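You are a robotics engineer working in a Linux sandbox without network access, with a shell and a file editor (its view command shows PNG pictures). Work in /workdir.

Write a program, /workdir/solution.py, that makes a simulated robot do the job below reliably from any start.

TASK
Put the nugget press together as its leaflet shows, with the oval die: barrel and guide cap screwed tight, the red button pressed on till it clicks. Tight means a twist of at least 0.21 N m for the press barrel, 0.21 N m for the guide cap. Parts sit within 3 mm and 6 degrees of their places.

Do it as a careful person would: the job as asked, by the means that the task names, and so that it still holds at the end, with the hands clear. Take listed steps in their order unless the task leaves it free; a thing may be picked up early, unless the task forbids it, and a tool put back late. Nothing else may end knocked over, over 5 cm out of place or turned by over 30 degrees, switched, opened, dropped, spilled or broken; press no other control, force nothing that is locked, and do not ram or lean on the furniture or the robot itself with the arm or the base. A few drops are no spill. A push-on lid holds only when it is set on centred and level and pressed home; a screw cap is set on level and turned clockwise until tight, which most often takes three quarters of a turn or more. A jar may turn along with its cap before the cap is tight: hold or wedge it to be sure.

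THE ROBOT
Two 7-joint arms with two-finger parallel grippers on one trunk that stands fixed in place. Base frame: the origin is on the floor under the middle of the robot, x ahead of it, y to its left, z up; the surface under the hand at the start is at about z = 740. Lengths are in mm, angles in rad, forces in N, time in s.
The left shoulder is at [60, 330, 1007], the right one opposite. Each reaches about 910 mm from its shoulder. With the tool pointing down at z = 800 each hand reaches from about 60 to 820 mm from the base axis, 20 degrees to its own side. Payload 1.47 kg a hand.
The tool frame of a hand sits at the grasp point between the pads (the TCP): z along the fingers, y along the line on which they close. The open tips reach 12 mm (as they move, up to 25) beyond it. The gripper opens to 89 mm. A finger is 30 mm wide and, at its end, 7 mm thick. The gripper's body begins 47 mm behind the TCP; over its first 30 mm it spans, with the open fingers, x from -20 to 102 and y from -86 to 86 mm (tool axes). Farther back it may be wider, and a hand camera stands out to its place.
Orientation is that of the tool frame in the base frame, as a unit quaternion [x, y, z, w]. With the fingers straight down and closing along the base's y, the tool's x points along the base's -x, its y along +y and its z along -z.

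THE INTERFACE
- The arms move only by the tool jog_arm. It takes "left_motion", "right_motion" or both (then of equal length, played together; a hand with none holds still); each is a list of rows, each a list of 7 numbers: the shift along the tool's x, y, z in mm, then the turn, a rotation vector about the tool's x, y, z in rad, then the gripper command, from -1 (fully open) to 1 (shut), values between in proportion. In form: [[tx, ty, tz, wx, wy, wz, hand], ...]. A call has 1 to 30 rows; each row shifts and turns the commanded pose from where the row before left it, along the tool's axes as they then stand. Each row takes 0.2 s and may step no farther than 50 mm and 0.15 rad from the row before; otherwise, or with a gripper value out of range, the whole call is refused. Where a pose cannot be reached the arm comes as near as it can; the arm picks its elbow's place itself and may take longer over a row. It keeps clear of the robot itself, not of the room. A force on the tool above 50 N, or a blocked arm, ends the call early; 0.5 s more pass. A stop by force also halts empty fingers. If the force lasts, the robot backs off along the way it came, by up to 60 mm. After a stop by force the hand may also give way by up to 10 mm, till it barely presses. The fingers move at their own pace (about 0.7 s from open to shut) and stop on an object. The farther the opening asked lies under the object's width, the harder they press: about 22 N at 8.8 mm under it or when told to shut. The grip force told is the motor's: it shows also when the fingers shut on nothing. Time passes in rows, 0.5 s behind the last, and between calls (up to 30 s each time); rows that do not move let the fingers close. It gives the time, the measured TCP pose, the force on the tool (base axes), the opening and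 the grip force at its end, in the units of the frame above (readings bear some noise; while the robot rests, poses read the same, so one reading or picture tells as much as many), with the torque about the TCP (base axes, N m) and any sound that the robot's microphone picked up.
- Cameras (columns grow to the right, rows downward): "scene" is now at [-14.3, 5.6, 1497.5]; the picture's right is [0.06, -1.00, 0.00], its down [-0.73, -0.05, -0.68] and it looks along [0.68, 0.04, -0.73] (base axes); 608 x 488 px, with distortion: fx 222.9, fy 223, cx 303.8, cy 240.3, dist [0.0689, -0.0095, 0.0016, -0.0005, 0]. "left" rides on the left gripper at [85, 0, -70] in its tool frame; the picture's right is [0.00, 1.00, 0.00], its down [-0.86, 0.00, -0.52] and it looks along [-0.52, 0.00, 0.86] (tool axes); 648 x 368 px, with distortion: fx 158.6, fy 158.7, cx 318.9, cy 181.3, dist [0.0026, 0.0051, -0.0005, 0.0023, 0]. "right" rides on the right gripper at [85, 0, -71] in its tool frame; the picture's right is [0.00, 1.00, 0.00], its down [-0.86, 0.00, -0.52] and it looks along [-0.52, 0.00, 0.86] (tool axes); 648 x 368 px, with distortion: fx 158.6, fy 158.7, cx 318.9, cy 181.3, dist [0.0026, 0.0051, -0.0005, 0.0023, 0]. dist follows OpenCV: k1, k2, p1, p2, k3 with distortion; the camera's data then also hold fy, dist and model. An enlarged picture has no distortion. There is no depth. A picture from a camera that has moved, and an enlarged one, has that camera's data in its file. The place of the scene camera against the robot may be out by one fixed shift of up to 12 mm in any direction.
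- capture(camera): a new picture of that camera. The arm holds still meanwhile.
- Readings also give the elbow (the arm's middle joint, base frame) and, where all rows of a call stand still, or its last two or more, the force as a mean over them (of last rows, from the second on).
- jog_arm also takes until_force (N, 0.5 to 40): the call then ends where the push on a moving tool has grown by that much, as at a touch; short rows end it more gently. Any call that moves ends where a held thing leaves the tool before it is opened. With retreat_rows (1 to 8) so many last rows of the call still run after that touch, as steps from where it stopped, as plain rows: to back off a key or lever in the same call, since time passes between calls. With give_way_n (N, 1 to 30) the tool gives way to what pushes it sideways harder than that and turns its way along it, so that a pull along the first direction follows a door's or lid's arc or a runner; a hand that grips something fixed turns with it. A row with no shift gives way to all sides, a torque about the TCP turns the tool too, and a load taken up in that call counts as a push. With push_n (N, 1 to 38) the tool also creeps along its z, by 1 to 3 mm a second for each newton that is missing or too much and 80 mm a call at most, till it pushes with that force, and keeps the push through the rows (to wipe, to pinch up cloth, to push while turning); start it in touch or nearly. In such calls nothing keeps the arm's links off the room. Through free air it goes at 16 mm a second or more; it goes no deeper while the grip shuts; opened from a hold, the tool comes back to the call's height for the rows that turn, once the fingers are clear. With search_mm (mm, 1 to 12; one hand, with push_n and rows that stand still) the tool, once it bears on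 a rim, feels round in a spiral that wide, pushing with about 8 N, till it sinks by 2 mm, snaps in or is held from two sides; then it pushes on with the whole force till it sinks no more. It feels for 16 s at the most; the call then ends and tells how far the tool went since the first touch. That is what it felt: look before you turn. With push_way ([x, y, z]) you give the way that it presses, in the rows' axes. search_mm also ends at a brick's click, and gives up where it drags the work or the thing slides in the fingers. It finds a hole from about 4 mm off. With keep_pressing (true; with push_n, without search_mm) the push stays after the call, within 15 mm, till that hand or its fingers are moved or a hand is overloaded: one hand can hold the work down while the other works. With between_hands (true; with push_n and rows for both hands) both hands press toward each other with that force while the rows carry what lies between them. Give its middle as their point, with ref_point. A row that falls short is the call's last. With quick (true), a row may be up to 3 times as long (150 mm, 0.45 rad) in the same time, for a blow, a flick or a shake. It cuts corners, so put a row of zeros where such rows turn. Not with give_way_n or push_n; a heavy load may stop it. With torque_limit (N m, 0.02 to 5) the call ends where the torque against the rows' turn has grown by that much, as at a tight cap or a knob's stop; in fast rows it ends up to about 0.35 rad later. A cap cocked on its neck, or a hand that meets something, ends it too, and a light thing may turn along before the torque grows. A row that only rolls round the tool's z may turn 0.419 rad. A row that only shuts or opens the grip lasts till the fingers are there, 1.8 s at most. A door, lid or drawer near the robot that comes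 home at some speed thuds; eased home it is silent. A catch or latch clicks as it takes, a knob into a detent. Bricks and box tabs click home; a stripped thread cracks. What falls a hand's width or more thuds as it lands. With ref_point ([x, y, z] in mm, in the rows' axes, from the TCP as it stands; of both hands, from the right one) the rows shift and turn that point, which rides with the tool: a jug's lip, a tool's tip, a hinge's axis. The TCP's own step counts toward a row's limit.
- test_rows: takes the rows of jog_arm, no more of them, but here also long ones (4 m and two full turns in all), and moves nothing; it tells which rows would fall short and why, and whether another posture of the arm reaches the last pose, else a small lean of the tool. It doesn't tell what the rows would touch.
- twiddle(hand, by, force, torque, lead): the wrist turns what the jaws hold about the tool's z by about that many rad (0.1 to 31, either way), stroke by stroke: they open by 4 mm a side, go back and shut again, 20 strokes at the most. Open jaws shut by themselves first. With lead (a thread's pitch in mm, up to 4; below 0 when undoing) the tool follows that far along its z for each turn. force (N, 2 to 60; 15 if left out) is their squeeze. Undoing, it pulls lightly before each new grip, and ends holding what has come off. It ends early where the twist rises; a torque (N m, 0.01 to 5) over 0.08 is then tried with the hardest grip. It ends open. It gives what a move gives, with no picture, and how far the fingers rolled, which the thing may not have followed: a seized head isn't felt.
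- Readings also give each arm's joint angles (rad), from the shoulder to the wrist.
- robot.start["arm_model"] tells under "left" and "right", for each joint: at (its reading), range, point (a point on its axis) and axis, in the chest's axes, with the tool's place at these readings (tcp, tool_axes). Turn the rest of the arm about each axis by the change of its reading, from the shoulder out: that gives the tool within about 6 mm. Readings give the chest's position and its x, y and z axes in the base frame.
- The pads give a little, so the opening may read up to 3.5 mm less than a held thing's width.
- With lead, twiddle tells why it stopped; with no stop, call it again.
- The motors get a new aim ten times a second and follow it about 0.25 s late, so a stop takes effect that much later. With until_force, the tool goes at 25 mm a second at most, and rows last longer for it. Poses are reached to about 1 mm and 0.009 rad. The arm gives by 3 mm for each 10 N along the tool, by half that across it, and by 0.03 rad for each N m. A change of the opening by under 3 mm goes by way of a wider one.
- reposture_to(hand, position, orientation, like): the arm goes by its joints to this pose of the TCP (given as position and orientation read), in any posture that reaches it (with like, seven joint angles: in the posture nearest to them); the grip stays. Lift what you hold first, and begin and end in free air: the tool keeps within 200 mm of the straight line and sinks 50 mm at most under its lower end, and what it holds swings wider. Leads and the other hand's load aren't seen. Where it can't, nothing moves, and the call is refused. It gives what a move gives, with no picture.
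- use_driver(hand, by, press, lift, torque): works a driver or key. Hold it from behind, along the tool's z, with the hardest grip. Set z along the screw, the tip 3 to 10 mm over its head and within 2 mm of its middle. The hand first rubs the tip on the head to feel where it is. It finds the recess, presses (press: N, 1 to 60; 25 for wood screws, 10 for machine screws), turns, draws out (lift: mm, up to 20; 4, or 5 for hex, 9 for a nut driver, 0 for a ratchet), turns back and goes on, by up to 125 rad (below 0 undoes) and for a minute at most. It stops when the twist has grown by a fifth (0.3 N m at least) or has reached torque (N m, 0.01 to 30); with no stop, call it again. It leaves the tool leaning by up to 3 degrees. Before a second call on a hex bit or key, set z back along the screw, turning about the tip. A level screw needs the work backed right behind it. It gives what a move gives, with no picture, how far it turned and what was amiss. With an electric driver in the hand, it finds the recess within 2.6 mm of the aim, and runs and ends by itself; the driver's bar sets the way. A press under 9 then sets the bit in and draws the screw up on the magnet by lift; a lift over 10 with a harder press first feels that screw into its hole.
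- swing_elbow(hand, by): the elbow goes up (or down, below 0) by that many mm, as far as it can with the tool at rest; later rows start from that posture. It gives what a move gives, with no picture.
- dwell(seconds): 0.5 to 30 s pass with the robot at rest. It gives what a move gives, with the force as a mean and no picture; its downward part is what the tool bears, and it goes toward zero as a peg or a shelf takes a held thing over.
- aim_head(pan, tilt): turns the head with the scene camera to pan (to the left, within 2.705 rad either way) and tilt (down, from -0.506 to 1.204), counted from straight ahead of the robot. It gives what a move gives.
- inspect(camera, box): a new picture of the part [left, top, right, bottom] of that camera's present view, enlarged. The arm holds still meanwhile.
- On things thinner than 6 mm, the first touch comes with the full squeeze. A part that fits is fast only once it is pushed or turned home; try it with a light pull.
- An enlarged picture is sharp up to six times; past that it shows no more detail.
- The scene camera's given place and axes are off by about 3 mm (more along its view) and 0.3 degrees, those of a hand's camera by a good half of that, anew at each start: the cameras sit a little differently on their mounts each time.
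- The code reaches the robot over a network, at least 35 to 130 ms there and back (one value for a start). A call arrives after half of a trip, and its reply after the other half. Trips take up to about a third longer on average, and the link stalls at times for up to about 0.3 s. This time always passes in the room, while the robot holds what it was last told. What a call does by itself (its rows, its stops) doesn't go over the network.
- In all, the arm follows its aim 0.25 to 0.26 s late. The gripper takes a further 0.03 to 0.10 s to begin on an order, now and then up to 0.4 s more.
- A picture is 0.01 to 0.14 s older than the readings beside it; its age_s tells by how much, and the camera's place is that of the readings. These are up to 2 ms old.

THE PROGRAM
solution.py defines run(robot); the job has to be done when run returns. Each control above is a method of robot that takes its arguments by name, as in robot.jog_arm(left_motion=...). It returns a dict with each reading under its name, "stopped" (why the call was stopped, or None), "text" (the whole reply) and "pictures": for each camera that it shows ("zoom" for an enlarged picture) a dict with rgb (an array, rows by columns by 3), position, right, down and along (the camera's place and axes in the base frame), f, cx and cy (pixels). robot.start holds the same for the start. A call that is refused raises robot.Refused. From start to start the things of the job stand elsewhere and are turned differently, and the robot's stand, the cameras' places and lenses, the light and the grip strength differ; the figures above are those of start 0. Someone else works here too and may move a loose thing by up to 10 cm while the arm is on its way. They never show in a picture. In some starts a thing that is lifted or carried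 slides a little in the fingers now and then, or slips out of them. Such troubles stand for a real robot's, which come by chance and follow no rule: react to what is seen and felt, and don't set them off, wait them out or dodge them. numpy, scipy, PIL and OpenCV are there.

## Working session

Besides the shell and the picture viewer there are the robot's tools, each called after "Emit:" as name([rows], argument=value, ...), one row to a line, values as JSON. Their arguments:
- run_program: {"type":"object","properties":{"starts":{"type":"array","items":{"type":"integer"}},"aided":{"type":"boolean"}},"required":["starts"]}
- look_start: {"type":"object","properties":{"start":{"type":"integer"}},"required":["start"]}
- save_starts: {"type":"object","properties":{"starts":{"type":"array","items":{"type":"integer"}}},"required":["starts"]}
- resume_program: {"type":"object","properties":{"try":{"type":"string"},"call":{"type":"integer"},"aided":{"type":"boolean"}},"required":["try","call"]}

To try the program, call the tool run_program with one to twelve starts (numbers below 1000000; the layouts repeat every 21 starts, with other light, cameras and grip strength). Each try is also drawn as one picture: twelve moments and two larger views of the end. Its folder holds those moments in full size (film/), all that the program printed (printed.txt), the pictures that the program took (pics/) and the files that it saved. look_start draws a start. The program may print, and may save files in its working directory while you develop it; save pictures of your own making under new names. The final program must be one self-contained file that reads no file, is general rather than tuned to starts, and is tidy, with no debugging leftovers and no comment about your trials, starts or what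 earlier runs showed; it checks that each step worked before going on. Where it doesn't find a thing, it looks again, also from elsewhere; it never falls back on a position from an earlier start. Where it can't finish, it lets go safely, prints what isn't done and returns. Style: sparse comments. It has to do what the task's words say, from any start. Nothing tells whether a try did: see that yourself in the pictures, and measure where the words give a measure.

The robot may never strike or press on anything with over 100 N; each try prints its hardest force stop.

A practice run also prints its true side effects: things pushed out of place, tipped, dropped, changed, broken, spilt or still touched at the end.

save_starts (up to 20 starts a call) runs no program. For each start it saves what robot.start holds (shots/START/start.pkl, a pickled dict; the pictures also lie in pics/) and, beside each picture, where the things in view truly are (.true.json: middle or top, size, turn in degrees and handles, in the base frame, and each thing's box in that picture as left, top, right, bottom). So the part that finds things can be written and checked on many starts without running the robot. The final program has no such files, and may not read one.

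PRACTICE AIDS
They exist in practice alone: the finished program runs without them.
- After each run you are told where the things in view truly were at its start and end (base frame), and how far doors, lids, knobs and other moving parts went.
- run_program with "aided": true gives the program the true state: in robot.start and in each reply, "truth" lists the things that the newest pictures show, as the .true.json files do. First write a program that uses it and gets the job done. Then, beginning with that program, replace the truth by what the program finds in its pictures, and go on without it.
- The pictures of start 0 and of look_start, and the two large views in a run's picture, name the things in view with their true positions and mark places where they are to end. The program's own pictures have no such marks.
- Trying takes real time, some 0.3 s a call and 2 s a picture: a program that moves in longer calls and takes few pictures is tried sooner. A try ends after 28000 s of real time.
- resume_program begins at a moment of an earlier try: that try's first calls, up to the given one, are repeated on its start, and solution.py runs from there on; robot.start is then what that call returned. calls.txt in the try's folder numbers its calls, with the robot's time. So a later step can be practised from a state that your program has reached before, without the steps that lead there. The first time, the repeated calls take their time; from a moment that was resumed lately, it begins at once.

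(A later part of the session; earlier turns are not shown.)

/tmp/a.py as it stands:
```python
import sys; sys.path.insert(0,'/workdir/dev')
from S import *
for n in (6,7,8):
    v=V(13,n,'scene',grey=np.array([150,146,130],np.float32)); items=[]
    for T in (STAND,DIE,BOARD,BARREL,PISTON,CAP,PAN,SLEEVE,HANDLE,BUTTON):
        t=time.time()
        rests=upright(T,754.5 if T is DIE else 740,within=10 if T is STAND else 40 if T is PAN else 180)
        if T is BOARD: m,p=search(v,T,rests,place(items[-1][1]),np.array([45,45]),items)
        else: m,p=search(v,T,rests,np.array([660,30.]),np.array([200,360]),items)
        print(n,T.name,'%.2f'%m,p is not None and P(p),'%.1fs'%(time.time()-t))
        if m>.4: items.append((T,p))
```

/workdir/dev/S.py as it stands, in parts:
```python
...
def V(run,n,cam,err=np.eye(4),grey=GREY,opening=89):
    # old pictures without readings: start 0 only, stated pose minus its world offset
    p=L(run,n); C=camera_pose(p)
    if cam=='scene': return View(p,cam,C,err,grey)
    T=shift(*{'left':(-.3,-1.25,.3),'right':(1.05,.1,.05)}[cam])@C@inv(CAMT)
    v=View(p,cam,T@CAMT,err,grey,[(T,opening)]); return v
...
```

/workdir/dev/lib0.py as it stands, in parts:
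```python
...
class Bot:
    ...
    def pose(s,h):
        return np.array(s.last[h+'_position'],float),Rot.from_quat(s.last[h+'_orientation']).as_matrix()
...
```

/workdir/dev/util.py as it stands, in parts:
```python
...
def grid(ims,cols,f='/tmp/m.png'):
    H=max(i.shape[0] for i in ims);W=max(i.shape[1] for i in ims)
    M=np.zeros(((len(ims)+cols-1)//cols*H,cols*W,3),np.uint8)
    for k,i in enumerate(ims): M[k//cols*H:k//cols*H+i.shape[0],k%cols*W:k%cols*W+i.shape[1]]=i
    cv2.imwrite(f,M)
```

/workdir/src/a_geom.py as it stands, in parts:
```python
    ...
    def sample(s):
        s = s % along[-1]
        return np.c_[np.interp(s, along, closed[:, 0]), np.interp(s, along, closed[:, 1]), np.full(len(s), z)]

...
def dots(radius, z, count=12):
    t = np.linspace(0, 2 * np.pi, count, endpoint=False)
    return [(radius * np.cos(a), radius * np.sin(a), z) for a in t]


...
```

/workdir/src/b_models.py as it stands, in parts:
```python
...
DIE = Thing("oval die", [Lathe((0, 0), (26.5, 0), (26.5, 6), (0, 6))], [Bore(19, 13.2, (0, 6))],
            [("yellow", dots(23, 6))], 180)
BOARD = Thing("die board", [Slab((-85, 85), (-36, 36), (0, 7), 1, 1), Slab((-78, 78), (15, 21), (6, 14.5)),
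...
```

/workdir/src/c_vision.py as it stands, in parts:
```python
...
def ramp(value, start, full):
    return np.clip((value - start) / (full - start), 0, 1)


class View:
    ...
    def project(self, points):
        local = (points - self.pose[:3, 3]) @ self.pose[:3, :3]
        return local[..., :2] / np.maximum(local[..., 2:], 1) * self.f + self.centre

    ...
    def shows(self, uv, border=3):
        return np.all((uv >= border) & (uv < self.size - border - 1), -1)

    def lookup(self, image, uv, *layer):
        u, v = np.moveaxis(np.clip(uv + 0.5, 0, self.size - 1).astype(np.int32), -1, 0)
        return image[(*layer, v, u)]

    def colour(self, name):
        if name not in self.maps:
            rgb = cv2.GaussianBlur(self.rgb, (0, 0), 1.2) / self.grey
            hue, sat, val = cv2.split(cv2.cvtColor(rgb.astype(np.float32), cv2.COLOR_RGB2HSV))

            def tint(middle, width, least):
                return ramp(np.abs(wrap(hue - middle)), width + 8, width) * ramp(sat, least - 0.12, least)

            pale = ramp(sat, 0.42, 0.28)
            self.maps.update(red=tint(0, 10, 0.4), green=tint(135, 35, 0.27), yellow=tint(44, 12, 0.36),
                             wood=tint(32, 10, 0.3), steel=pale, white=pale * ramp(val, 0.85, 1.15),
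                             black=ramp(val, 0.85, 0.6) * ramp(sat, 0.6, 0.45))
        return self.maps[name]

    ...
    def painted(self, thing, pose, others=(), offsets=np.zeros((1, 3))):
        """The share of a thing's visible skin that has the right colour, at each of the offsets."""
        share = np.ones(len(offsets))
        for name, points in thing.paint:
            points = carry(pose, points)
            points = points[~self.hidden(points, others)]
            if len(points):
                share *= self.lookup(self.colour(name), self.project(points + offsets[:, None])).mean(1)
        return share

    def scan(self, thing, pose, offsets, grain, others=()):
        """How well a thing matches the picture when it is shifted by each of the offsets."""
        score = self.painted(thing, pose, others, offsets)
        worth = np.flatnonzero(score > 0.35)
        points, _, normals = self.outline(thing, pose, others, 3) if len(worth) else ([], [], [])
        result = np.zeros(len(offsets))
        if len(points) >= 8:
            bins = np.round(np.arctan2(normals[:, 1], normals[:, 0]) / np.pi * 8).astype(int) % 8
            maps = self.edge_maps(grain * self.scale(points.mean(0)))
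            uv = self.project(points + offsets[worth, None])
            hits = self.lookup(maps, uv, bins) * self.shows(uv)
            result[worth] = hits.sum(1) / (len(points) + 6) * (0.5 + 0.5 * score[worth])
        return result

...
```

```bash
cd /workdir && python - <<'E'
s=open('src/c_vision.py').read()
s=s.replace('''    def lookup(self, image, uv, *layer):
        u, v = np.moveaxis(np.clip(uv + 0.5, 0, self.size - 1).astype(np.int32), -1, 0)
        return image[(*layer, v, u)]
''','''    def sample(self, image, points, offsets, *layer):
        """The image's values at the points, with a row for each offset; 0 outside of the picture."""
        points = ((points - self.pose[:3, 3]) @ self.pose[:3, :3]).T.astype(np.float32)
        offsets = (offsets @ self.pose[:3, :3]).T.astype(np.float32)
        x, y, z = points[:, None] + offsets[..., None]
        gain = np.float32(self.f) / np.maximum(z, 1)
        u, v = ((a * gain + np.float32(c + 0.5)).astype(np.int32) for a, c in zip((x, y), self.centre))
        shown = (u >= 0) & (v >= 0) & (u < self.size[0]) & (v < self.size[1])
        return image[(*layer, v * shown, u * shown)] * shown
''')
s=s.replace("share *= self.lookup(self.colour(name), self.project(points + offsets[:, None])).mean(1)","share *= self.sample(self.colour(name), points, offsets).mean(1)")
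s=s.replace('''            uv = self.project(points + offsets[worth, None])
            hits = self.lookup(maps, uv, bins) * self.shows(uv)
''','''            hits = self.sample(maps, points, offsets[worth], bins)
''')
s=s.replace('''            pale = ramp(sat, 0.42, 0.28)
''','''            pale, shade = ramp(sat, 0.42, 0.28), self.smooth.mean(-1)
            size = max(3, int(5 * self.f / (self.pose[2, 3] - TABLE) * abs(self.pose[2, 2])) | 1)
            spotted = cv2.morphologyEx(shade, cv2.MORPH_BLACKHAT, np.ones((size + 2, size + 2), np.uint8))
''')
s=s.replace('''black=ramp(val, 0.85, 0.6) * ramp(sat, 0.6, 0.45))''','''black=ramp(val, 0.85, 0.6) * ramp(sat, 0.6, 0.45),
                             plain=ramp(cv2.dilate(spotted, np.ones((size, size), np.uint8)), 0.3, 0.12))''')
s=s.replace("> -4)","> -2.5)")
open('src/c_vision.py','w').write(s)
s=open('src/b_models.py').read()
s=s.replace('''[("yellow", dots(23, 6))], 180)''','''[("yellow", dots(23, 6)), ("plain", dots(4, 3, 6))], 180)''')
open('src/b_models.py','w').write(s)
E
sed -i 's/for n in (6,7,8)/for n in (6,8)/' /tmp/a.py; python -m cProfile -s tottime /tmp/a.py | head -42 | cut -c1-150; cat > /tmp/b.py <<'E'
import sys; sys.path.insert(0,'/workdir/dev')
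from S import *
ims=[]
for n,c in ((6,'scene'),(8,'scene'),(29,'left'),(36,'left')):
    v=V(13,n,c,grey=np.array([150,146,130] if c=='scene' else [130,130,118],np.float32))
    m=np.dstack([v.colour('plain'),v.colour('yellow'),v.colour('wood')]); ims.append((m*255).astype(np.uint8))
grid(ims,2)
E
python /tmp/b.py
```

```text
6 stand 0.74 [729.64  30.97 740.     0.46   0.  ] 8.4s
6 oval die 0.89 [613.14 190.64 754.5  -55.61   0.  ] 5.4s
6 die board 0.62 [602.37 232.55 740.   -76.66   0.  ] 2.1s
6 barrel 0.59 [708.85 159.91 740.     0.01   0.  ] 1.8s
6 piston 0.70 [739.45 255.98 740.     0.01   0.  ] 1.1s
6 guide cap 0.30 [735.64 385.62 740.     0.01   0.  ] 2.3s
6 catch pan 0.50 [829.91 369.84 740.     0.7    0.  ] 9.0s
6 sleeve 0.00 False 0.0s
6 handle 0.34 [464.88 353.97 740.    90.21   0.  ] 4.9s
6 button 0.37 [834.74 -59.96 740.     0.     0.  ] 0.8s
8 stand 0.72 [729.74  31.89 740.     0.19   0.  ] 8.7s
8 oval die 0.78 [613.22 191.44 754.5  -54.35   0.  ] 8.2s
8 die board 0.71 [603.09 233.47 740.   -77.18   0.  ] 1.4s
8 barrel 0.72 [710.3  161.26 740.    -0.01   0.  ] 1.5s
8 piston 0.69 [740.21 257.04 740.    -0.02   0.  ] 1.3s
8 guide cap 0.68 [589.81 -88.54 740.    -0.01   0.  ] 1.8s
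8 catch pan 0.78 [ 742.25 -132.78  740.     -3.1     0.  ] 9.1s
8 sleeve 0.67 [ 564.19 -181.79  740.     -0.      0.  ] 0.3s
8 handle 0.83 [ 697.37 -207.59  740.     -5.95    0.  ] 6.7s
8 button 0.82 [ 608.67 -159.85  740.      0.01    0.  ] 0.6s
         7022524 function calls (7007717 primitive calls) in 77.447 seconds

   Ordered by: internal time

   ncalls  tottime  percall  cumtime  percall filename:lineno(function)
    10795   13.922    0.001   15.815    0.001 c_vision.py:47(sample)
    31508   13.716    0.000   19.345    0.001 a_geom.py:125(distance)
    11236    6.039    0.001   47.468    0.004 c_vision.py:86(hidden)
   150151    5.480    0.000   14.624    0.000 a_geom.py:154(distance)
   440735    5.219    0.000    5.219    0.000 {method 'reduce' of 'numpy.ufunc' objects}
   180821    4.415    0.000    4.415    0.000 a_geom.py:114(extruded)
   177841    2.399    0.000    4.761    0.000 _linalg.py:2623(norm)
    31512    1.745    0.000    2.469    0.000 numeric.py:1219(roll)
   229848    1.728    0.000    1.728    0.000 _methods.py:98(_clip)
    32385    1.487    0.000    1.743    0.000 c_vision.py:53(<genexpr>)
     3241    1.072    0.000   50.158    0.015 c_vision.py:112(outline)
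    77830    1.040    0.000   39.224    0.001 a_geom.py:196(distance)
    84823    0.825    0.000    2.604    0.000 fromnumeric.py:69(_wrapreduction)
   229848    0.801    0.000    3.263    0.000 fromnumeric.py:2241(clip)
   346335    0.777    0.000    0.778    0.000 {built-in method builtins.getattr}
    18672    0.723    0.000    0.750    0.000 a_geom.py:48(carry)
    72594    0.718    0.000    0.990    0.000 numeric.py:1420(normalize_axis_tuple)
```

View /tmp/m.png

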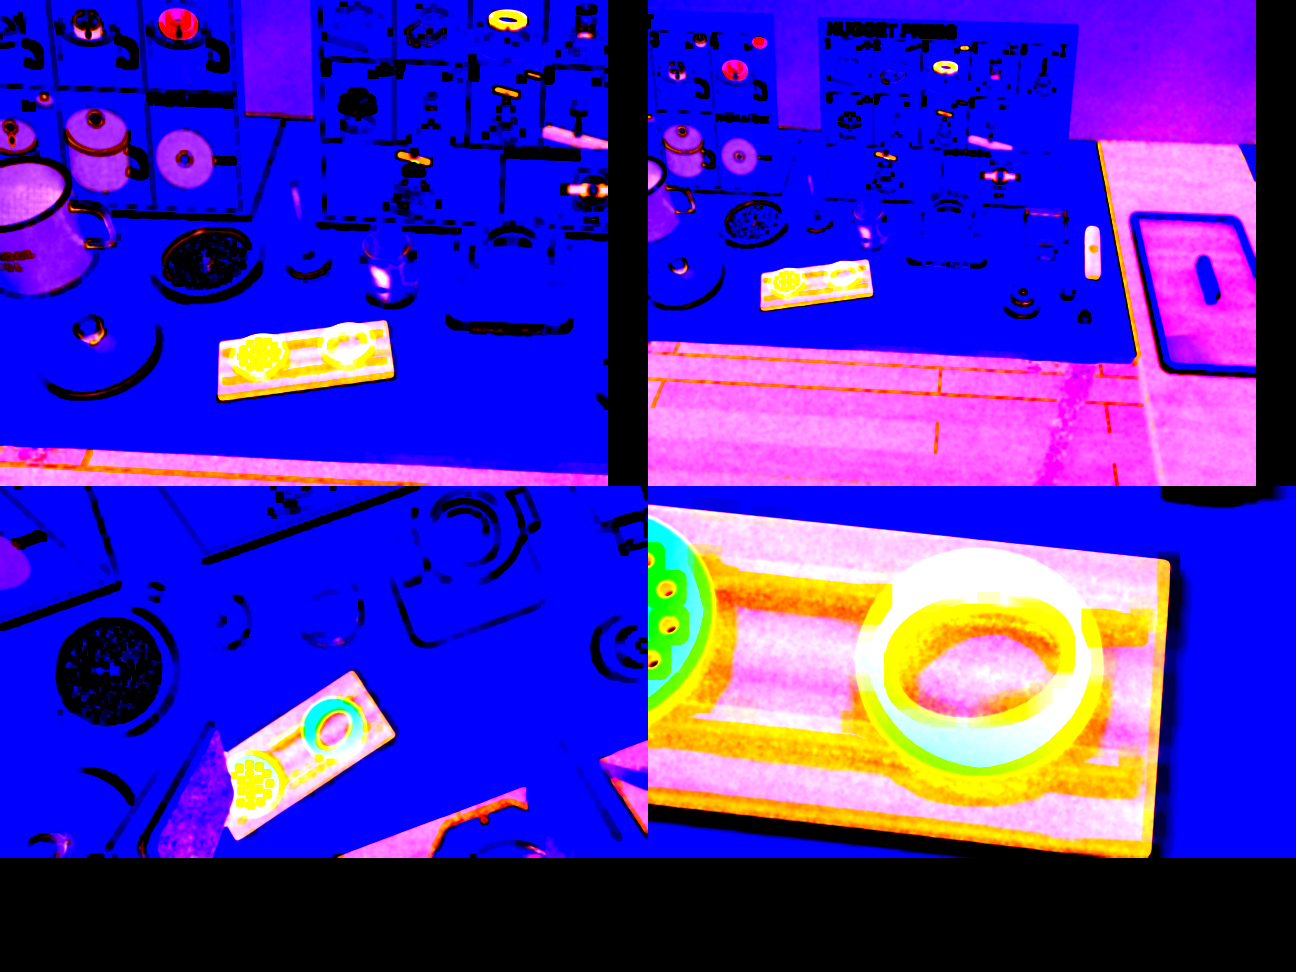

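```bash
cd /workdir; ls; wc -l src/*.py dev/*.py; cat src/a_geom.py
```

```text
dev
pics
runs
shots
solution.py
src
start0
tr.py
  230 src/a_geom.py
   49 src/b_models.py
  287 src/c_vision.py
   41 dev/S.py
   57 dev/dims.py
  132 dev/lib0.py
   17 dev/mont.py
   22 dev/parts.py
   25 dev/t1.py
   37 dev/util.py
  897 total
"""Assembles the nugget press: pan, oval die, barrel, piston, cap, sleeve, handle, button.

Things are found by fitting edge models to enlarged pictures. The press stands too far away for an
upright hand, so the hands work leaning forward, with their cameras looking down on what they hold.
Lengths are in mm and angles in degrees.
"""
import itertools

import cv2
import numpy as np
from scipy.spatial.transform import Rotation

TABLE = 740.0
UP = np.array([0.0, 0.0, 1.0])
SIDE = {"left": 1, "right": -1}


# ---------------------------------------------------------------- poses

def shift(x=0.0, y=0.0, z=0.0):
    pose = np.eye(4)
    pose[:3, 3] = x, y, z
    return pose


def spin(rotvec):
    pose = np.eye(4)
    pose[:3, :3] = Rotation.from_rotvec(rotvec, degrees=True).as_matrix()
    return pose


def yaw(angle):
    return spin([0, 0, angle])


def pitch(angle):
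    return spin([0, angle, 0])


def inv(pose):
    return np.linalg.inv(pose)


def place(pose):
    return pose[:3, 3].copy()


def carry(pose, points):
    return np.asarray(points, float) @ pose[:3, :3].T + pose[:3, 3]


def about(point, turn):
    return shift(*point) @ turn @ shift(*-np.asarray(point, float))


def heading(pose):
    return np.degrees(np.arctan2(pose[1, 0], pose[0, 0]))


def tilt(pose):
    return np.degrees(np.arccos(np.clip(pose[2, 2], -1, 1)))


def turn_between(a, b):
    return Rotation.from_matrix(a[:3, :3].T @ b[:3, :3]).as_rotvec(degrees=True)


def blend(a, b, share):
    pose = a @ spin(turn_between(a, b) * share)
    pose[:3, 3] = place(a) + (place(b) - place(a)) * share
    return pose


def raised(pose, height):
    return shift(z=height) @ pose


def turned(pose, pivot, angle):
    return about(pivot, yaw(angle)) @ pose


def wrap(angle, period=360):
    return (angle + period / 2) % period - period / 2


def norm(vectors):
    return np.linalg.norm(vectors, axis=-1)


def unit(vectors):
    return vectors / np.maximum(norm(vectors), 1e-9)[..., None]


# ---------------------------------------------------------------- shapes
# A shape has a signed distance and edges: rows of point, tangent and the radius it is rounded by.

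def loop(outline, z, spacing, radius=0.0):
    closed = np.vstack([outline, outline[:1]])
    along = np.r_[0, np.cumsum(norm(np.diff(closed, axis=0)))]
    at = np.linspace(0, along[-1], max(16, int(along[-1] / spacing)), endpoint=False)

    def sample(s):
        s = s % along[-1]
        return np.c_[np.interp(s, along, closed[:, 0]), np.interp(s, along, closed[:, 1]), np.full(len(s), z)]

    return np.c_[sample(at), unit(sample(at + 0.5) - sample(at - 0.5)), np.full(len(at), radius)]


def ellipse(a, b):
    t = np.linspace(0, 2 * np.pi, 180, endpoint=False)
    return np.c_[a * np.cos(t), b * np.sin(t)]


def extruded(flat, z, z0, z1):
    high = np.abs(z - (z0 + z1) / 2) - (z1 - z0) / 2
    return np.minimum(np.maximum(flat, high), 0) + np.hypot(np.maximum(flat, 0), np.maximum(high, 0))


class Lathe:
    """A closed (radius, height) profile, turned. Corners listed in `faint` give no edge."""

    def __init__(self, *profile, faint=()):
        self.profile, self.faint = np.array(profile, float), faint

    def distance(self, p):
        r, z = np.hypot(p[..., 0], p[..., 1]), p[..., 2]
        least, inside = np.inf, False
        for (r0, z0), (r1, z1) in zip(self.profile, np.roll(self.profile, -1, 0)):
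            if r0 == r1 == 0:
                continue
            t = np.clip(((r - r0) * (r1 - r0) + (z - z0) * (z1 - z0)) / ((r1 - r0) ** 2 + (z1 - z0) ** 2), 0, 1)
            least = np.minimum(least, np.hypot(r - r0 - t * (r1 - r0), z - z0 - t * (z1 - z0)))
            if z0 != z1:
                inside = inside ^ (((z0 > z) != (z1 > z)) & (r < r0 + (z - z0) * (r1 - r0) / (z1 - z0)))
        return np.where(inside, -least, least)

    def edges(self, spacing):
        rows = [loop(ellipse(r, r), z, spacing) for i, (r, z) in enumerate(self.profile)
                if r > 0 and i not in self.faint]
        for (r0, z0), (r1, z1) in zip(self.profile, self.profile[1:]):
            if r0 == r1 > 0 and z1 > z0:
                rows += [[[0, 0, z, 0, 0, 1, r0]] for z in np.arange(z0 + spacing / 2, z1, spacing)]
        return np.vstack(rows)


class Slab:
    """A box with its upright corners rounded by `corner` and all edges by `fillet`."""

    def __init__(self, x, y, z, corner=0.0, fillet=0.0):
        self.middle = np.array([np.mean(x), np.mean(y)])
        self.corner, self.fillet, self.z = max(corner, fillet), fillet, z
        self.core = np.array([np.ptp(x), np.ptp(y)]) / 2 - self.corner

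    def distance(self, p):
        q = np.abs(p[..., :2] - self.middle) - self.core
        flat = norm(np.maximum(q, 0)) + np.minimum(q.max(-1), 0) - self.corner + self.fillet
        return extruded(flat, p[..., 2], self.z[0] + self.fillet, self.z[1] - self.fillet) - self.fillet

    def edges(self, spacing):
        t = np.radians(np.arange(2.5, 360, 5))
        ring = np.c_[np.cos(t), np.sin(t)]
        outline = self.middle + np.sign(ring) * self.core + ring * (self.corner - self.fillet + 1e-3)
        return np.vstack([loop(outline, z, spacing, self.fillet)
                          for z in (self.z[0] + self.fillet, self.z[1] - self.fillet)])


class Bore:
    """An upright hole of elliptic section."""

    def __init__(self, a, b, z):
        self.a, self.b, self.z = a, b, z

    def distance(self, p):
        flat = (np.hypot(p[..., 0] / self.a, p[..., 1] / self.b) - 1) * min(self.a, self.b)
        return extruded(flat, p[..., 2], self.z[0] - 2, self.z[1] + 2)

    def edges(self, spacing):
        return np.vstack([loop(ellipse(self.a, self.b), z, spacing / 2) for z in self.z])


class Thing:
    """A rigid thing; its origin lies on its axis, at its foot. `paint` gives colours at points of its skin."""

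    def __init__(self, name, solids, holes=(), paint=(), period=0, spacing=3.0):
        # `period` is the turn after which it looks the same again; 0 for round things.
        self.name, self.solids, self.holes, self.period = name, solids, holes, period
        self.paint = [(colour, np.array(points, float)) for colour, points in paint]
        edges = np.vstack([shape.edges(spacing) for shape in (*solids, *holes)])
        rounded = edges[edges[:, 6] > 0]
        self.edges = np.vstack([edges, rounded * [1, 1, 1, 1, 1, 1, -1]])
        reach = np.abs(edges[:, 6:]) * np.sqrt(1 - np.minimum(edges[:, 3:6] ** 2, 1))
        self.low, self.high = (edges[:, :3] - reach).min(0), (edges[:, :3] + reach).max(0)
        self.middle, self.radius = (self.low + self.high) / 2, norm(self.high - self.low) / 2
        self.box = np.c_[self.low, self.high]

    def distance(self, p):
        d = np.min([solid.distance(p) for solid in self.solids], 0)
        for hole in self.holes:
            d = np.maximum(d, -hole.distance(p))
        return d


def dots(radius, z, count=12):
    t = np.linspace(0, 2 * np.pi, count, endpoint=False)
    return [(radius * np.cos(a), radius * np.sin(a), z) for a in t]


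def lattice(xs, ys, zs):
    return np.array(list(itertools.product(xs, ys, zs)), float)



def skin(boxes, spacing=10):
    """Points all over the faces of boxes."""
    faces = []
    for box in boxes:
        ticks = [np.linspace(low, high, int(np.ceil((high - low) / spacing)) + 1) for low, high in box]
        points = np.stack(np.meshgrid(*ticks), -1).reshape(-1, 3)
        faces.append(points[np.any(points[..., None] == np.array(box), axis=(1, 2))])
    return np.vstack(faces)


def clearance(points, things, enough=30):
    """The least distance from the points to the (thing, pose) pairs, if that is less than enough."""
    for thing, pose in things:
        local = carry(inv(pose), points)
        local = local[np.all((local > thing.low - enough) & (local < thing.high + enough), 1)]
        if len(local):
            enough = min(enough, thing.distance(local).min())
    return enough
```

```bash
cd /workdir; cat src/b_models.py; cat src/c_vision.py
```

```text
# ---------------------------------------------------------------- the kit

STAND = Thing("stand", [
    Lathe((21, 46), (41, 46), (43, 48), (43, 62), (41, 64), (30.7, 64), (28.7, 62), (28.7, 55), (27.1, 55),
          (27.1, 50), (21, 50), faint=(0, 6, 7, 8)),
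    Slab((-75, 55), (-65, 65), (0, 14), 16, 2),
    Slab((-15, 15), (41, 56), (10, 62), 2, 2), Slab((-15, 15), (-56, -41), (10, 62), 2, 2)],
    paint=[("red", dots(35, 64) + list(lattice([-62, -50], [-52, 52], [14])))], period=360, spacing=4)
PAN = Thing("catch pan", [Slab((-42, 42), (-38, 38), (19.5, 20.3), 8), Slab((-41.5, 41.5), (-37.5, 37.5), (0, 20), 8, 3),
                          Slab((-61, -42), (-12, 12), (18.5, 19.5)), Slab((-69, -61), (-14, 14), (6.5, 22.5), 1.5, 1.5)],
            paint=[("black", lattice([-66, -64], [-9, 0, 9], [22.5])), ("steel", lattice([-20, 20], [-20, 20], [20.3]))],
            period=360)
DIE = Thing("oval die", [Lathe((0, 0), (26.5, 0), (26.5, 6), (0, 6))], [Bore(19, 13.2, (0, 6))],
            [("yellow", dots(23, 6)), ("plain", dots(4, 3, 6))], 180)
BOARD = Thing("die board", [Slab((-85, 85), (-36, 36), (0, 7), 1, 1), Slab((-78, 78), (15, 21), (6, 14.5)),
                            Slab((-78, 78), (-21, -15), (6, 14.5))],
              paint=[("wood", lattice([-75, 0, 75], [-30, 30], [7]))], period=180, spacing=6)
BARREL = Thing("barrel", [Lathe((25.5, 0), (27.5, 0), (27.5, 8), (29.5, 10), (29.5, 26), (28, 27.7), (28, 65),
                                (27, 66), (25.5, 66), faint=(2, 3, 6))],
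               paint=[("steel", dots(26, 66) + dots(28, 45))])
PISTON = Thing("piston", [Lathe((0, 0), (23, 0), (24, 1), (24, 14), (5, 14), (5, 120), (3.4, 122), (0, 122),
                                faint=(1,))],
               paint=[("white", dots(17, 14))])
CAP = Thing("guide cap", [Lathe((28.5, 0), (31.3, 0), (31.3, 10.7), (29.6, 12.5), (17, 12.5), (17, 25), (16, 26),
                                (5.5, 26), (5.5, 9), (28.5, 9), faint=(4, 5))],
            paint=[("black", dots(24, 12.5) + dots(11, 26))])
SLEEVE = Thing("sleeve", [Lathe((6.6, 0), (9.5, 0), (9.5, 14), (6.6, 14), (5.6, 13), (5.6, 1))],
               paint=[("green", dots(8, 14) + dots(9.5, 7))], spacing=1.5)
HANDLE = Thing("handle", [Slab((-54, 54), (-11, 11), (0, 14), 5, 3.5)], [Bore(5.6, 5.6, (0, 14))],
               [("wood", lattice([-44, -28, -12, 12, 28, 44], [-5, 5], [14]))], 180)
BUTTON = Thing("button", [Lathe((5.5, 0), (10.5, 0), (10.5, 12), (8, 15.5), (0, 15.5), (0, 10), (5.5, 10))],
               paint=[("red", dots(5, 15.5, 6) + dots(10.5, 6))], spacing=1.5)


def tip_depth(opening):
    return np.interp(opening, [20, 40, 60, 75, 89], [25, 23.5, 20, 16.5, 12])


def finger_boxes(opening):
    y, z = opening / 2, tip_depth(opening)
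    half = [((-15, 15), (y, y + 7), (z - 38, z)), ((-9, 9), (y + 7, y + 14), (z - 40, z - 7)),
            ((-14, 14), (y + 1, y + 22), (z - 56, z - 38)), ((-8, 8), (y + 14, y + 43), (z - 85, z - 48))]
    return half + [(x, (-y[1], -y[0]), z) for x, y, z in half]


PALM = [((-22, 22), (-46, 46), (-80, -47)), ((-36, 36), (-46, 46), (-150, -80))]
CAMERA_AND_WRIST = [((66, 103), (-15, 15), (-100, -55)), ((-45, 45), (-45, 45), (-290, -150))]


# ---------------------------------------------------------------- seeing

def pixel(picture, local):
    """Where points given in a camera's own axes fall in its full, distorted picture."""
    x, y = (local[..., :2] / local[..., 2:]).T
    k1, k2, p1, p2, k3 = picture["dist"]
    r2 = x * x + y * y
    gain = 1 + r2 * (k1 + r2 * (k2 + r2 * k3))
    x, y = x * gain + 2 * p1 * x * y + p2 * (r2 + 2 * x * x), y * gain + 2 * p2 * x * y + p1 * (r2 + 2 * y * y)
    return np.array([picture["cx"] + picture["f"] * x, picture["cy"] + picture["f"] * y]).T


def camera_pose(picture):
    pose = shift(*picture["position"])
    pose[:3, :3] = Rotation.from_matrix(np.c_[picture["right"], picture["down"], picture["along"]]).as_matrix()
    return pose


def ramp(value, start, full):
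    return np.clip((value - start) / (full - start), 0, 1)


class View:
    """An enlarged picture from a camera at `carrier @ mount`, with the hands that may hide things in it."""

    def __init__(self, picture, camera, carrier, mount, grey, hands=()):
        self.camera, self.carrier, self.grey, self.hands = camera, carrier, grey, hands
        self.pose = carrier @ mount
        self.f, self.centre = picture["f"], np.array([picture["cx"], picture["cy"]])
        self.rgb = np.asarray(picture["rgb"], np.float32)
        self.size = np.array(self.rgb.shape[1::-1])
        self.log = np.log(self.rgb + 25)
        self.smooth = cv2.GaussianBlur(self.log, (0, 0), 0.8)
        self.maps = {}

    def project(self, points):
        local = (points - self.pose[:3, 3]) @ self.pose[:3, :3]
        return local[..., :2] / np.maximum(local[..., 2:], 1) * self.f + self.centre

    def scale(self, point):
        return self.f / max((point - self.pose[:3, 3]) @ self.pose[:3, 2], 1)

    def shows(self, uv, border=3):
        return np.all((uv >= border) & (uv < self.size - border - 1), -1)

    def sample(self, image, points, offsets, *layer):
        """The image's values at the points, with a row for each offset; 0 outside of the picture."""
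        points = ((points - self.pose[:3, 3]) @ self.pose[:3, :3]).T.astype(np.float32)
        offsets = (offsets @ self.pose[:3, :3]).T.astype(np.float32)
        x, y, z = points[:, None] + offsets[..., None]
        gain = np.float32(self.f) / np.maximum(z, 1)
        u, v = ((a * gain + np.float32(c + 0.5)).astype(np.int32) for a, c in zip((x, y), self.centre))
        shown = (u >= 0) & (v >= 0) & (u < self.size[0]) & (v < self.size[1])
        return image[(*layer, v * shown, u * shown)] * shown

    def colour(self, name):
        if name not in self.maps:
            rgb = cv2.GaussianBlur(self.rgb, (0, 0), 1.2) / self.grey
            hue, sat, val = cv2.split(cv2.cvtColor(rgb.astype(np.float32), cv2.COLOR_RGB2HSV))

            def tint(middle, width, least):
                return ramp(np.abs(wrap(hue - middle)), width + 8, width) * ramp(sat, least - 0.12, least)

            pale, shade = ramp(sat, 0.42, 0.28), self.smooth.mean(-1)
            size = max(3, int(5 * self.f / (self.pose[2, 3] - TABLE) * abs(self.pose[2, 2])) | 1)
            spotted = cv2.morphologyEx(shade, cv2.MORPH_BLACKHAT, np.ones((size + 2, size + 2), np.uint8))
            self.maps.update(red=tint(0, 10, 0.4), green=tint(135, 35, 0.27), yellow=tint(44, 12, 0.36),
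                             wood=tint(32, 10, 0.3), steel=pale, white=pale * ramp(val, 0.85, 1.15),
                             black=ramp(val, 0.85, 0.6) * ramp(sat, 0.6, 0.45),
                             plain=ramp(cv2.dilate(spotted, np.ones((size, size), np.uint8)), 0.3, 0.12))
        return self.maps[name]

    def edge_maps(self, blur):
        """For eight directions: how much each pixel looks like an edge that runs across that direction."""
        blur = 2.0 ** round(np.log2(max(blur, 1)))
        if blur not in self.maps:
            gx, gy = (cv2.Sobel(self.smooth, cv2.CV_32F, *d) / 8 for d in ((1, 0), (0, 1)))
            slopes = np.array([norm(gx * np.cos(a) + gy * np.sin(a)) for a in np.arange(8) * np.pi / 8], np.float32)
            strength = slopes / (slopes + 0.03)
            strength = np.maximum(strength - np.roll(strength, 4, 0), 0)
            spread = np.ones((int(blur) // 2 * 2 + 1,) * 2, np.uint8)
            self.maps[blur] = np.array([cv2.GaussianBlur(cv2.dilate(s, spread), (0, 0), blur / 2) for s in strength])
        return self.maps[blur]

    def hidden(self, points, things, own=None):
        """Which points lie behind a hand or behind one of the (thing, pose) pairs."""
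        eye = place(self.pose)
        rays = unit(eye - points)
        blocked = np.zeros(len(points), bool)
        for tool, opening in self.hands:
            start, way = carry(inv(tool), points)[:, None], (rays @ tool[:3, :3])[:, None] + 1e-9
            boxes = np.array(finger_boxes(opening) + PALM)
            ends = (boxes[..., 0] - 0.8 - start) / way, (boxes[..., 1] + 0.8 - start) / way
            enter, leave = np.minimum(*ends).max(-1), np.maximum(*ends).min(-1)
            blocked |= np.any((leave > np.maximum(enter, 0)) & (enter < norm(eye - points)[:, None]), 1)
        for thing, pose in things:
            back = inv(pose)
            start, way = carry(back, points), rays @ pose[:3, :3]
            nearest = np.maximum(np.sum((thing.middle - start) * way, 1), 0)
            todo = np.flatnonzero(~blocked & (norm(start + way * nearest[:, None] - thing.middle) < thing.radius))
            gone = np.maximum(nearest - thing.radius, 0)
            margin = -0.2 if thing is own else 0.3
            gone += 0 if thing is own else 1.5
            while len(todo):
                d = thing.distance(start[todo] + way[todo] * gone[todo, None])
                blocked[todo[d < margin]] = True
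                gone[todo] += np.maximum(d, 0.8)
                todo = todo[(d >= margin) & (gone[todo] < nearest[todo] + thing.radius)]
        return blocked

    def outline(self, thing, pose, others=(), every=1):
        """The edge points of a thing that nothing hides, with their pixels and their normals in the picture."""
        edges = thing.edges[::every]
        points, tangents = carry(pose, edges[:, :3]), edges[:, 3:6] @ pose[:3, :3].T
        across = np.cross(tangents, points - place(self.pose))
        radius, away = edges[:, 6:], np.maximum(norm(across), 1e-6)[:, None]
        sine = np.clip(radius / away, -1, 1)
        points = points + radius * (across * np.sqrt(1 - sine ** 2) + np.cross(tangents, across) * sine) / away
        uv = self.project(points)
        slanted = away[:, 0] > np.maximum(0.15 * norm(points - place(self.pose)), 1.2 * np.abs(radius[:, 0]))
        keep = np.flatnonzero(slanted & (points[:, 2] > TABLE - 3))
        keep = keep[~self.hidden(points[keep], [(thing, pose), *others], thing)]
        run = unit(self.project(points[keep] + 0.1 * tangents[keep]) - uv[keep])
        return points[keep], uv[keep], np.c_[-run[:, 1], run[:, 0]]

    def nearest_edges(self, uv, normals, reach):
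        """How far along its normal each pixel is from the best edge near it, and how clear that edge is."""
        steps = np.arange(-np.ceil(reach) - 1.5, np.ceil(reach) + 1.6, 0.5)
        profile = 0
        for side in (-2, 0, 2):
            at = uv[:, None] + normals[:, None] * steps[:, None] + side * (normals[:, None, ::-1] * [1, -1])
            profile = profile + cv2.remap(self.smooth, at.astype(np.float32), None, cv2.INTER_LINEAR,
                                          borderMode=cv2.BORDER_REPLICATE) / 3
        slope, steps = norm(profile[:, 2:] - profile[:, :-2]), steps[1:-1]
        before, here, after = slope[:, :-2], slope[:, 1:-1], slope[:, 2:]
        clear = np.where((here >= before) & (here > after), here ** 2 / (here ** 2 + 0.04 ** 2), 0)
        pick = np.arange(len(uv)), np.argmax(clear * np.exp(-(steps[1:-1] / reach) ** 2), 1)
        nudge = 0.25 * (before - after)[pick] / np.minimum((before - 2 * here + after)[pick], -1e-6)
        return steps[1:-1][pick[1]] + np.clip(nudge, -0.5, 0.5), clear[pick] * self.shows(uv)

    def pull(self, thing, pose, others, reach):
        """Edge points, the way in space that each is measured along, their misses in mm and their weights."""
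        points, uv, normals = self.outline(thing, pose, others)
        if not len(points):
            return points, points, np.zeros(0), np.zeros(0)
        scale = self.scale(points.mean(0))
        reach = max(reach * scale, 1.5)
        miss, clear = self.nearest_edges(uv, normals, reach)
        ways = np.stack([np.sum((self.project(points + 0.1 * axis) - uv) * normals, 1) for axis in np.eye(3)], 1)
        weight = clear / (1 + (2.5 * miss / reach) ** 2) ** 2 / (0.25 ** 2 + (1 / scale) ** 2)
        return points, ways / 0.1 / scale, miss / scale, weight

    def painted(self, thing, pose, others=(), offsets=np.zeros((1, 3))):
        """The share of a thing's visible skin that has the right colour, at each of the offsets."""
        share = np.ones(len(offsets))
        for name, points in thing.paint:
            points = carry(pose, points)
            points = points[~self.hidden(points, others)]
            if len(points):
                share *= self.sample(self.colour(name), points, offsets).mean(1)
        return share

    def scan(self, thing, pose, offsets, grain, others=()):
        """How well a thing matches the picture when it is shifted by each of the offsets."""
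        score = self.painted(thing, pose, others, offsets)
        worth = np.flatnonzero(score > 0.35)
        points, _, normals = self.outline(thing, pose, others, 3) if len(worth) else ([], [], [])
        result = np.zeros(len(offsets))
        if len(points) >= 8:
            bins = np.round(np.arctan2(normals[:, 1], normals[:, 0]) / np.pi * 8).astype(int) % 8
            maps = self.edge_maps(grain * self.scale(points.mean(0)))
            hits = self.sample(maps, points, offsets[worth], bins)
            result[worth] = hits.sum(1) / (len(points) + 6) * (0.5 + 0.5 * score[worth])
        return result

    def match(self, thing, pose, others=()):
        """From 0 to 1: how much of a thing's outline lies on edges, given that its colour is there."""
        points, uv, normals = self.outline(thing, pose, others)
        if len(points) < 15:
            return 0.0
        near = max(0.3 * self.scale(points.mean(0)), 0.8)
        miss, clear = self.nearest_edges(uv, normals, 1.5 * near)
        return float(np.sum(clear * (np.abs(miss) < near)) / (len(points) + 10)
                     * ramp(self.painted(thing, pose, others)[0], 0.1, 0.6))


def sensitivity(points, ways, frame):
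    """How each measure changes with shifts along, and turns about, the axes of a frame."""
    axes = frame[:3, :3]
    return np.c_[ways @ axes, np.radians(np.cross(points - place(frame), ways) @ axes)]


def nudged(frame, step):
    return frame @ shift(*step[:3]) @ spin(step[3:])


def refine(views, thing, pose, slack, others=(), axes=None, reaches=(2.5, 1.5, 0.9, 0.5, 0.5)):
    """Fits a thing's pose. `slack` tells how far it may be out along and about the axes (the base's by default)."""
    prior, total = np.diag(1 / np.maximum(slack, 1e-3) ** 2), np.zeros(6)
    for reach in reaches:
        frame = np.eye(4) if axes is None else axes.copy()
        frame[:3, 3] = carry(pose, thing.middle)
        normal, rhs = prior.copy(), -prior @ total
        for view in views:
            points, ways, miss, weight = view.pull(thing, pose, others, reach)
            rows = sensitivity(points, ways, frame)
            normal += (rows.T * weight) @ rows
            rhs += (rows.T * weight) @ miss
        step = np.linalg.solve(normal, rhs)
        total += step
        pose = nudged(frame, step) @ inv(frame) @ pose
    return pose


def best_fit(view, thing, found, slack, others=(), axes=None, keep=4, allowed=None):
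    """Refines the most promising of the (score, pose) pairs and gives the best (match, pose)."""
    tried, best = [], (0.0, None)
    for score, pose in sorted(found, key=lambda item: -item[0]):
        if score <= 0 or len(tried) == keep:
            break
        if sum(norm(place(pose) - place(other)) < 10 for other in tried) < 2 and (not allowed or allowed(pose)):
            tried.append(pose)
            pose = refine([view], thing, pose, slack, others, axes)
            best = max(best, (view.match(thing, pose, others), pose), key=lambda item: item[0])
    return best


def peak(view, thing, pose, offsets, grain, others):
    scores = view.scan(thing, pose, offsets, grain, others)
    return scores.max(), shift(*offsets[scores.argmax()]) @ pose


FLAT = np.array([5.0, 5, 0, 0, 0, 8])


def search(view, thing, rests, middle, span, others=()):
    """The best (match, pose) of a thing within `span` (x, y) of `middle`; `rests` are its poses at the origin."""
    cell, grain = 90.0, 2.0 if thing.radius < 50 else 3.0
    counts = np.maximum(np.round(2 * np.asarray(span) / cell), 1).astype(int)
    half = np.asarray(span) / counts
    offsets = lattice(*(np.arange(-h, h + grain, grain) for h in half), [0])
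    reach = skin([np.c_[-np.r_[half, 0] - thing.radius, np.r_[half, 0] + thing.radius]], 1000)
    found = []
    for index in itertools.product(*map(range, counts)):
        centre = shift(*(middle[:2] - span + half * (2 * np.array(index) + 1)))
        uv = np.clip(view.project(carry(centre @ rests[0], thing.middle) + reach), 0, view.size).astype(int)
        (left, top), (right, bottom) = uv.min(0), uv.max(0)
        if all(view.colour(name)[top:bottom, left:right].sum() > 20 for name, _ in thing.paint):
            found += [peak(view, thing, centre @ rest, offsets, grain, others if counts.max() == 1 else ())
                      for rest in rests]
    return best_fit(view, thing, found, FLAT, others,
                    allowed=lambda pose: clearance(carry(pose, thing.edges[:, :3]), others) > -2.5)


def upright(thing, z=TABLE, near=0.0, within=180):
    if not thing.period:
        return [shift(z=z) @ yaw(near)]
    within, step = min(within, thing.period / 2), min(12.0, 280 / thing.radius)
    return [shift(z=z) @ yaw(near + angle) for angle in np.linspace(-within, within, 2 * int(within / step + 0.9) + 1)]


def calibrate(sightings, thing, pose, mounts):
    """Fits a thing's place together with the cameras' mounts, from views and the pose that each one suggests."""
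    cameras = sorted({view.camera for view in sightings})
    prior = np.diag(1 / np.maximum(np.r_[4 * FLAT, np.tile([3, 3, 4, 0.2, 0.2, 0.2], len(cameras))], 1e-3) ** 2)
    total = np.zeros(len(prior))
    for reach in (0.7, 1.0, 0.7, 0.5, 0.5):
        normal, rhs = prior.copy(), -prior @ total
        for view, seen in sightings.items():
            seen = pose if total.any() else seen
            points, ways, miss, weight = view.pull(thing, seen, (), reach)
            miss = miss + np.sum(ways * (points - carry(pose @ inv(seen), points)), 1)
            rows = np.zeros((len(points), len(prior)))
            column = 6 + 6 * cameras.index(view.camera)
            rows[:, :6] = sensitivity(points, ways, pose)
            rows[:, column:column + 6] = -sensitivity(points, ways, view.pose)
            normal += (rows.T * weight) @ rows
            rhs += (rows.T * weight) @ miss
        step = np.linalg.solve(normal, rhs)
        total += step
        pose = nudged(pose, step[:6])
        for camera, part in zip(cameras, step[6:].reshape(-1, 6)):
            mounts[camera] = nudged(mounts[camera], part)
        for view in sightings:
            view.pose = view.carrier @ mounts[view.camera]
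    return pose
```

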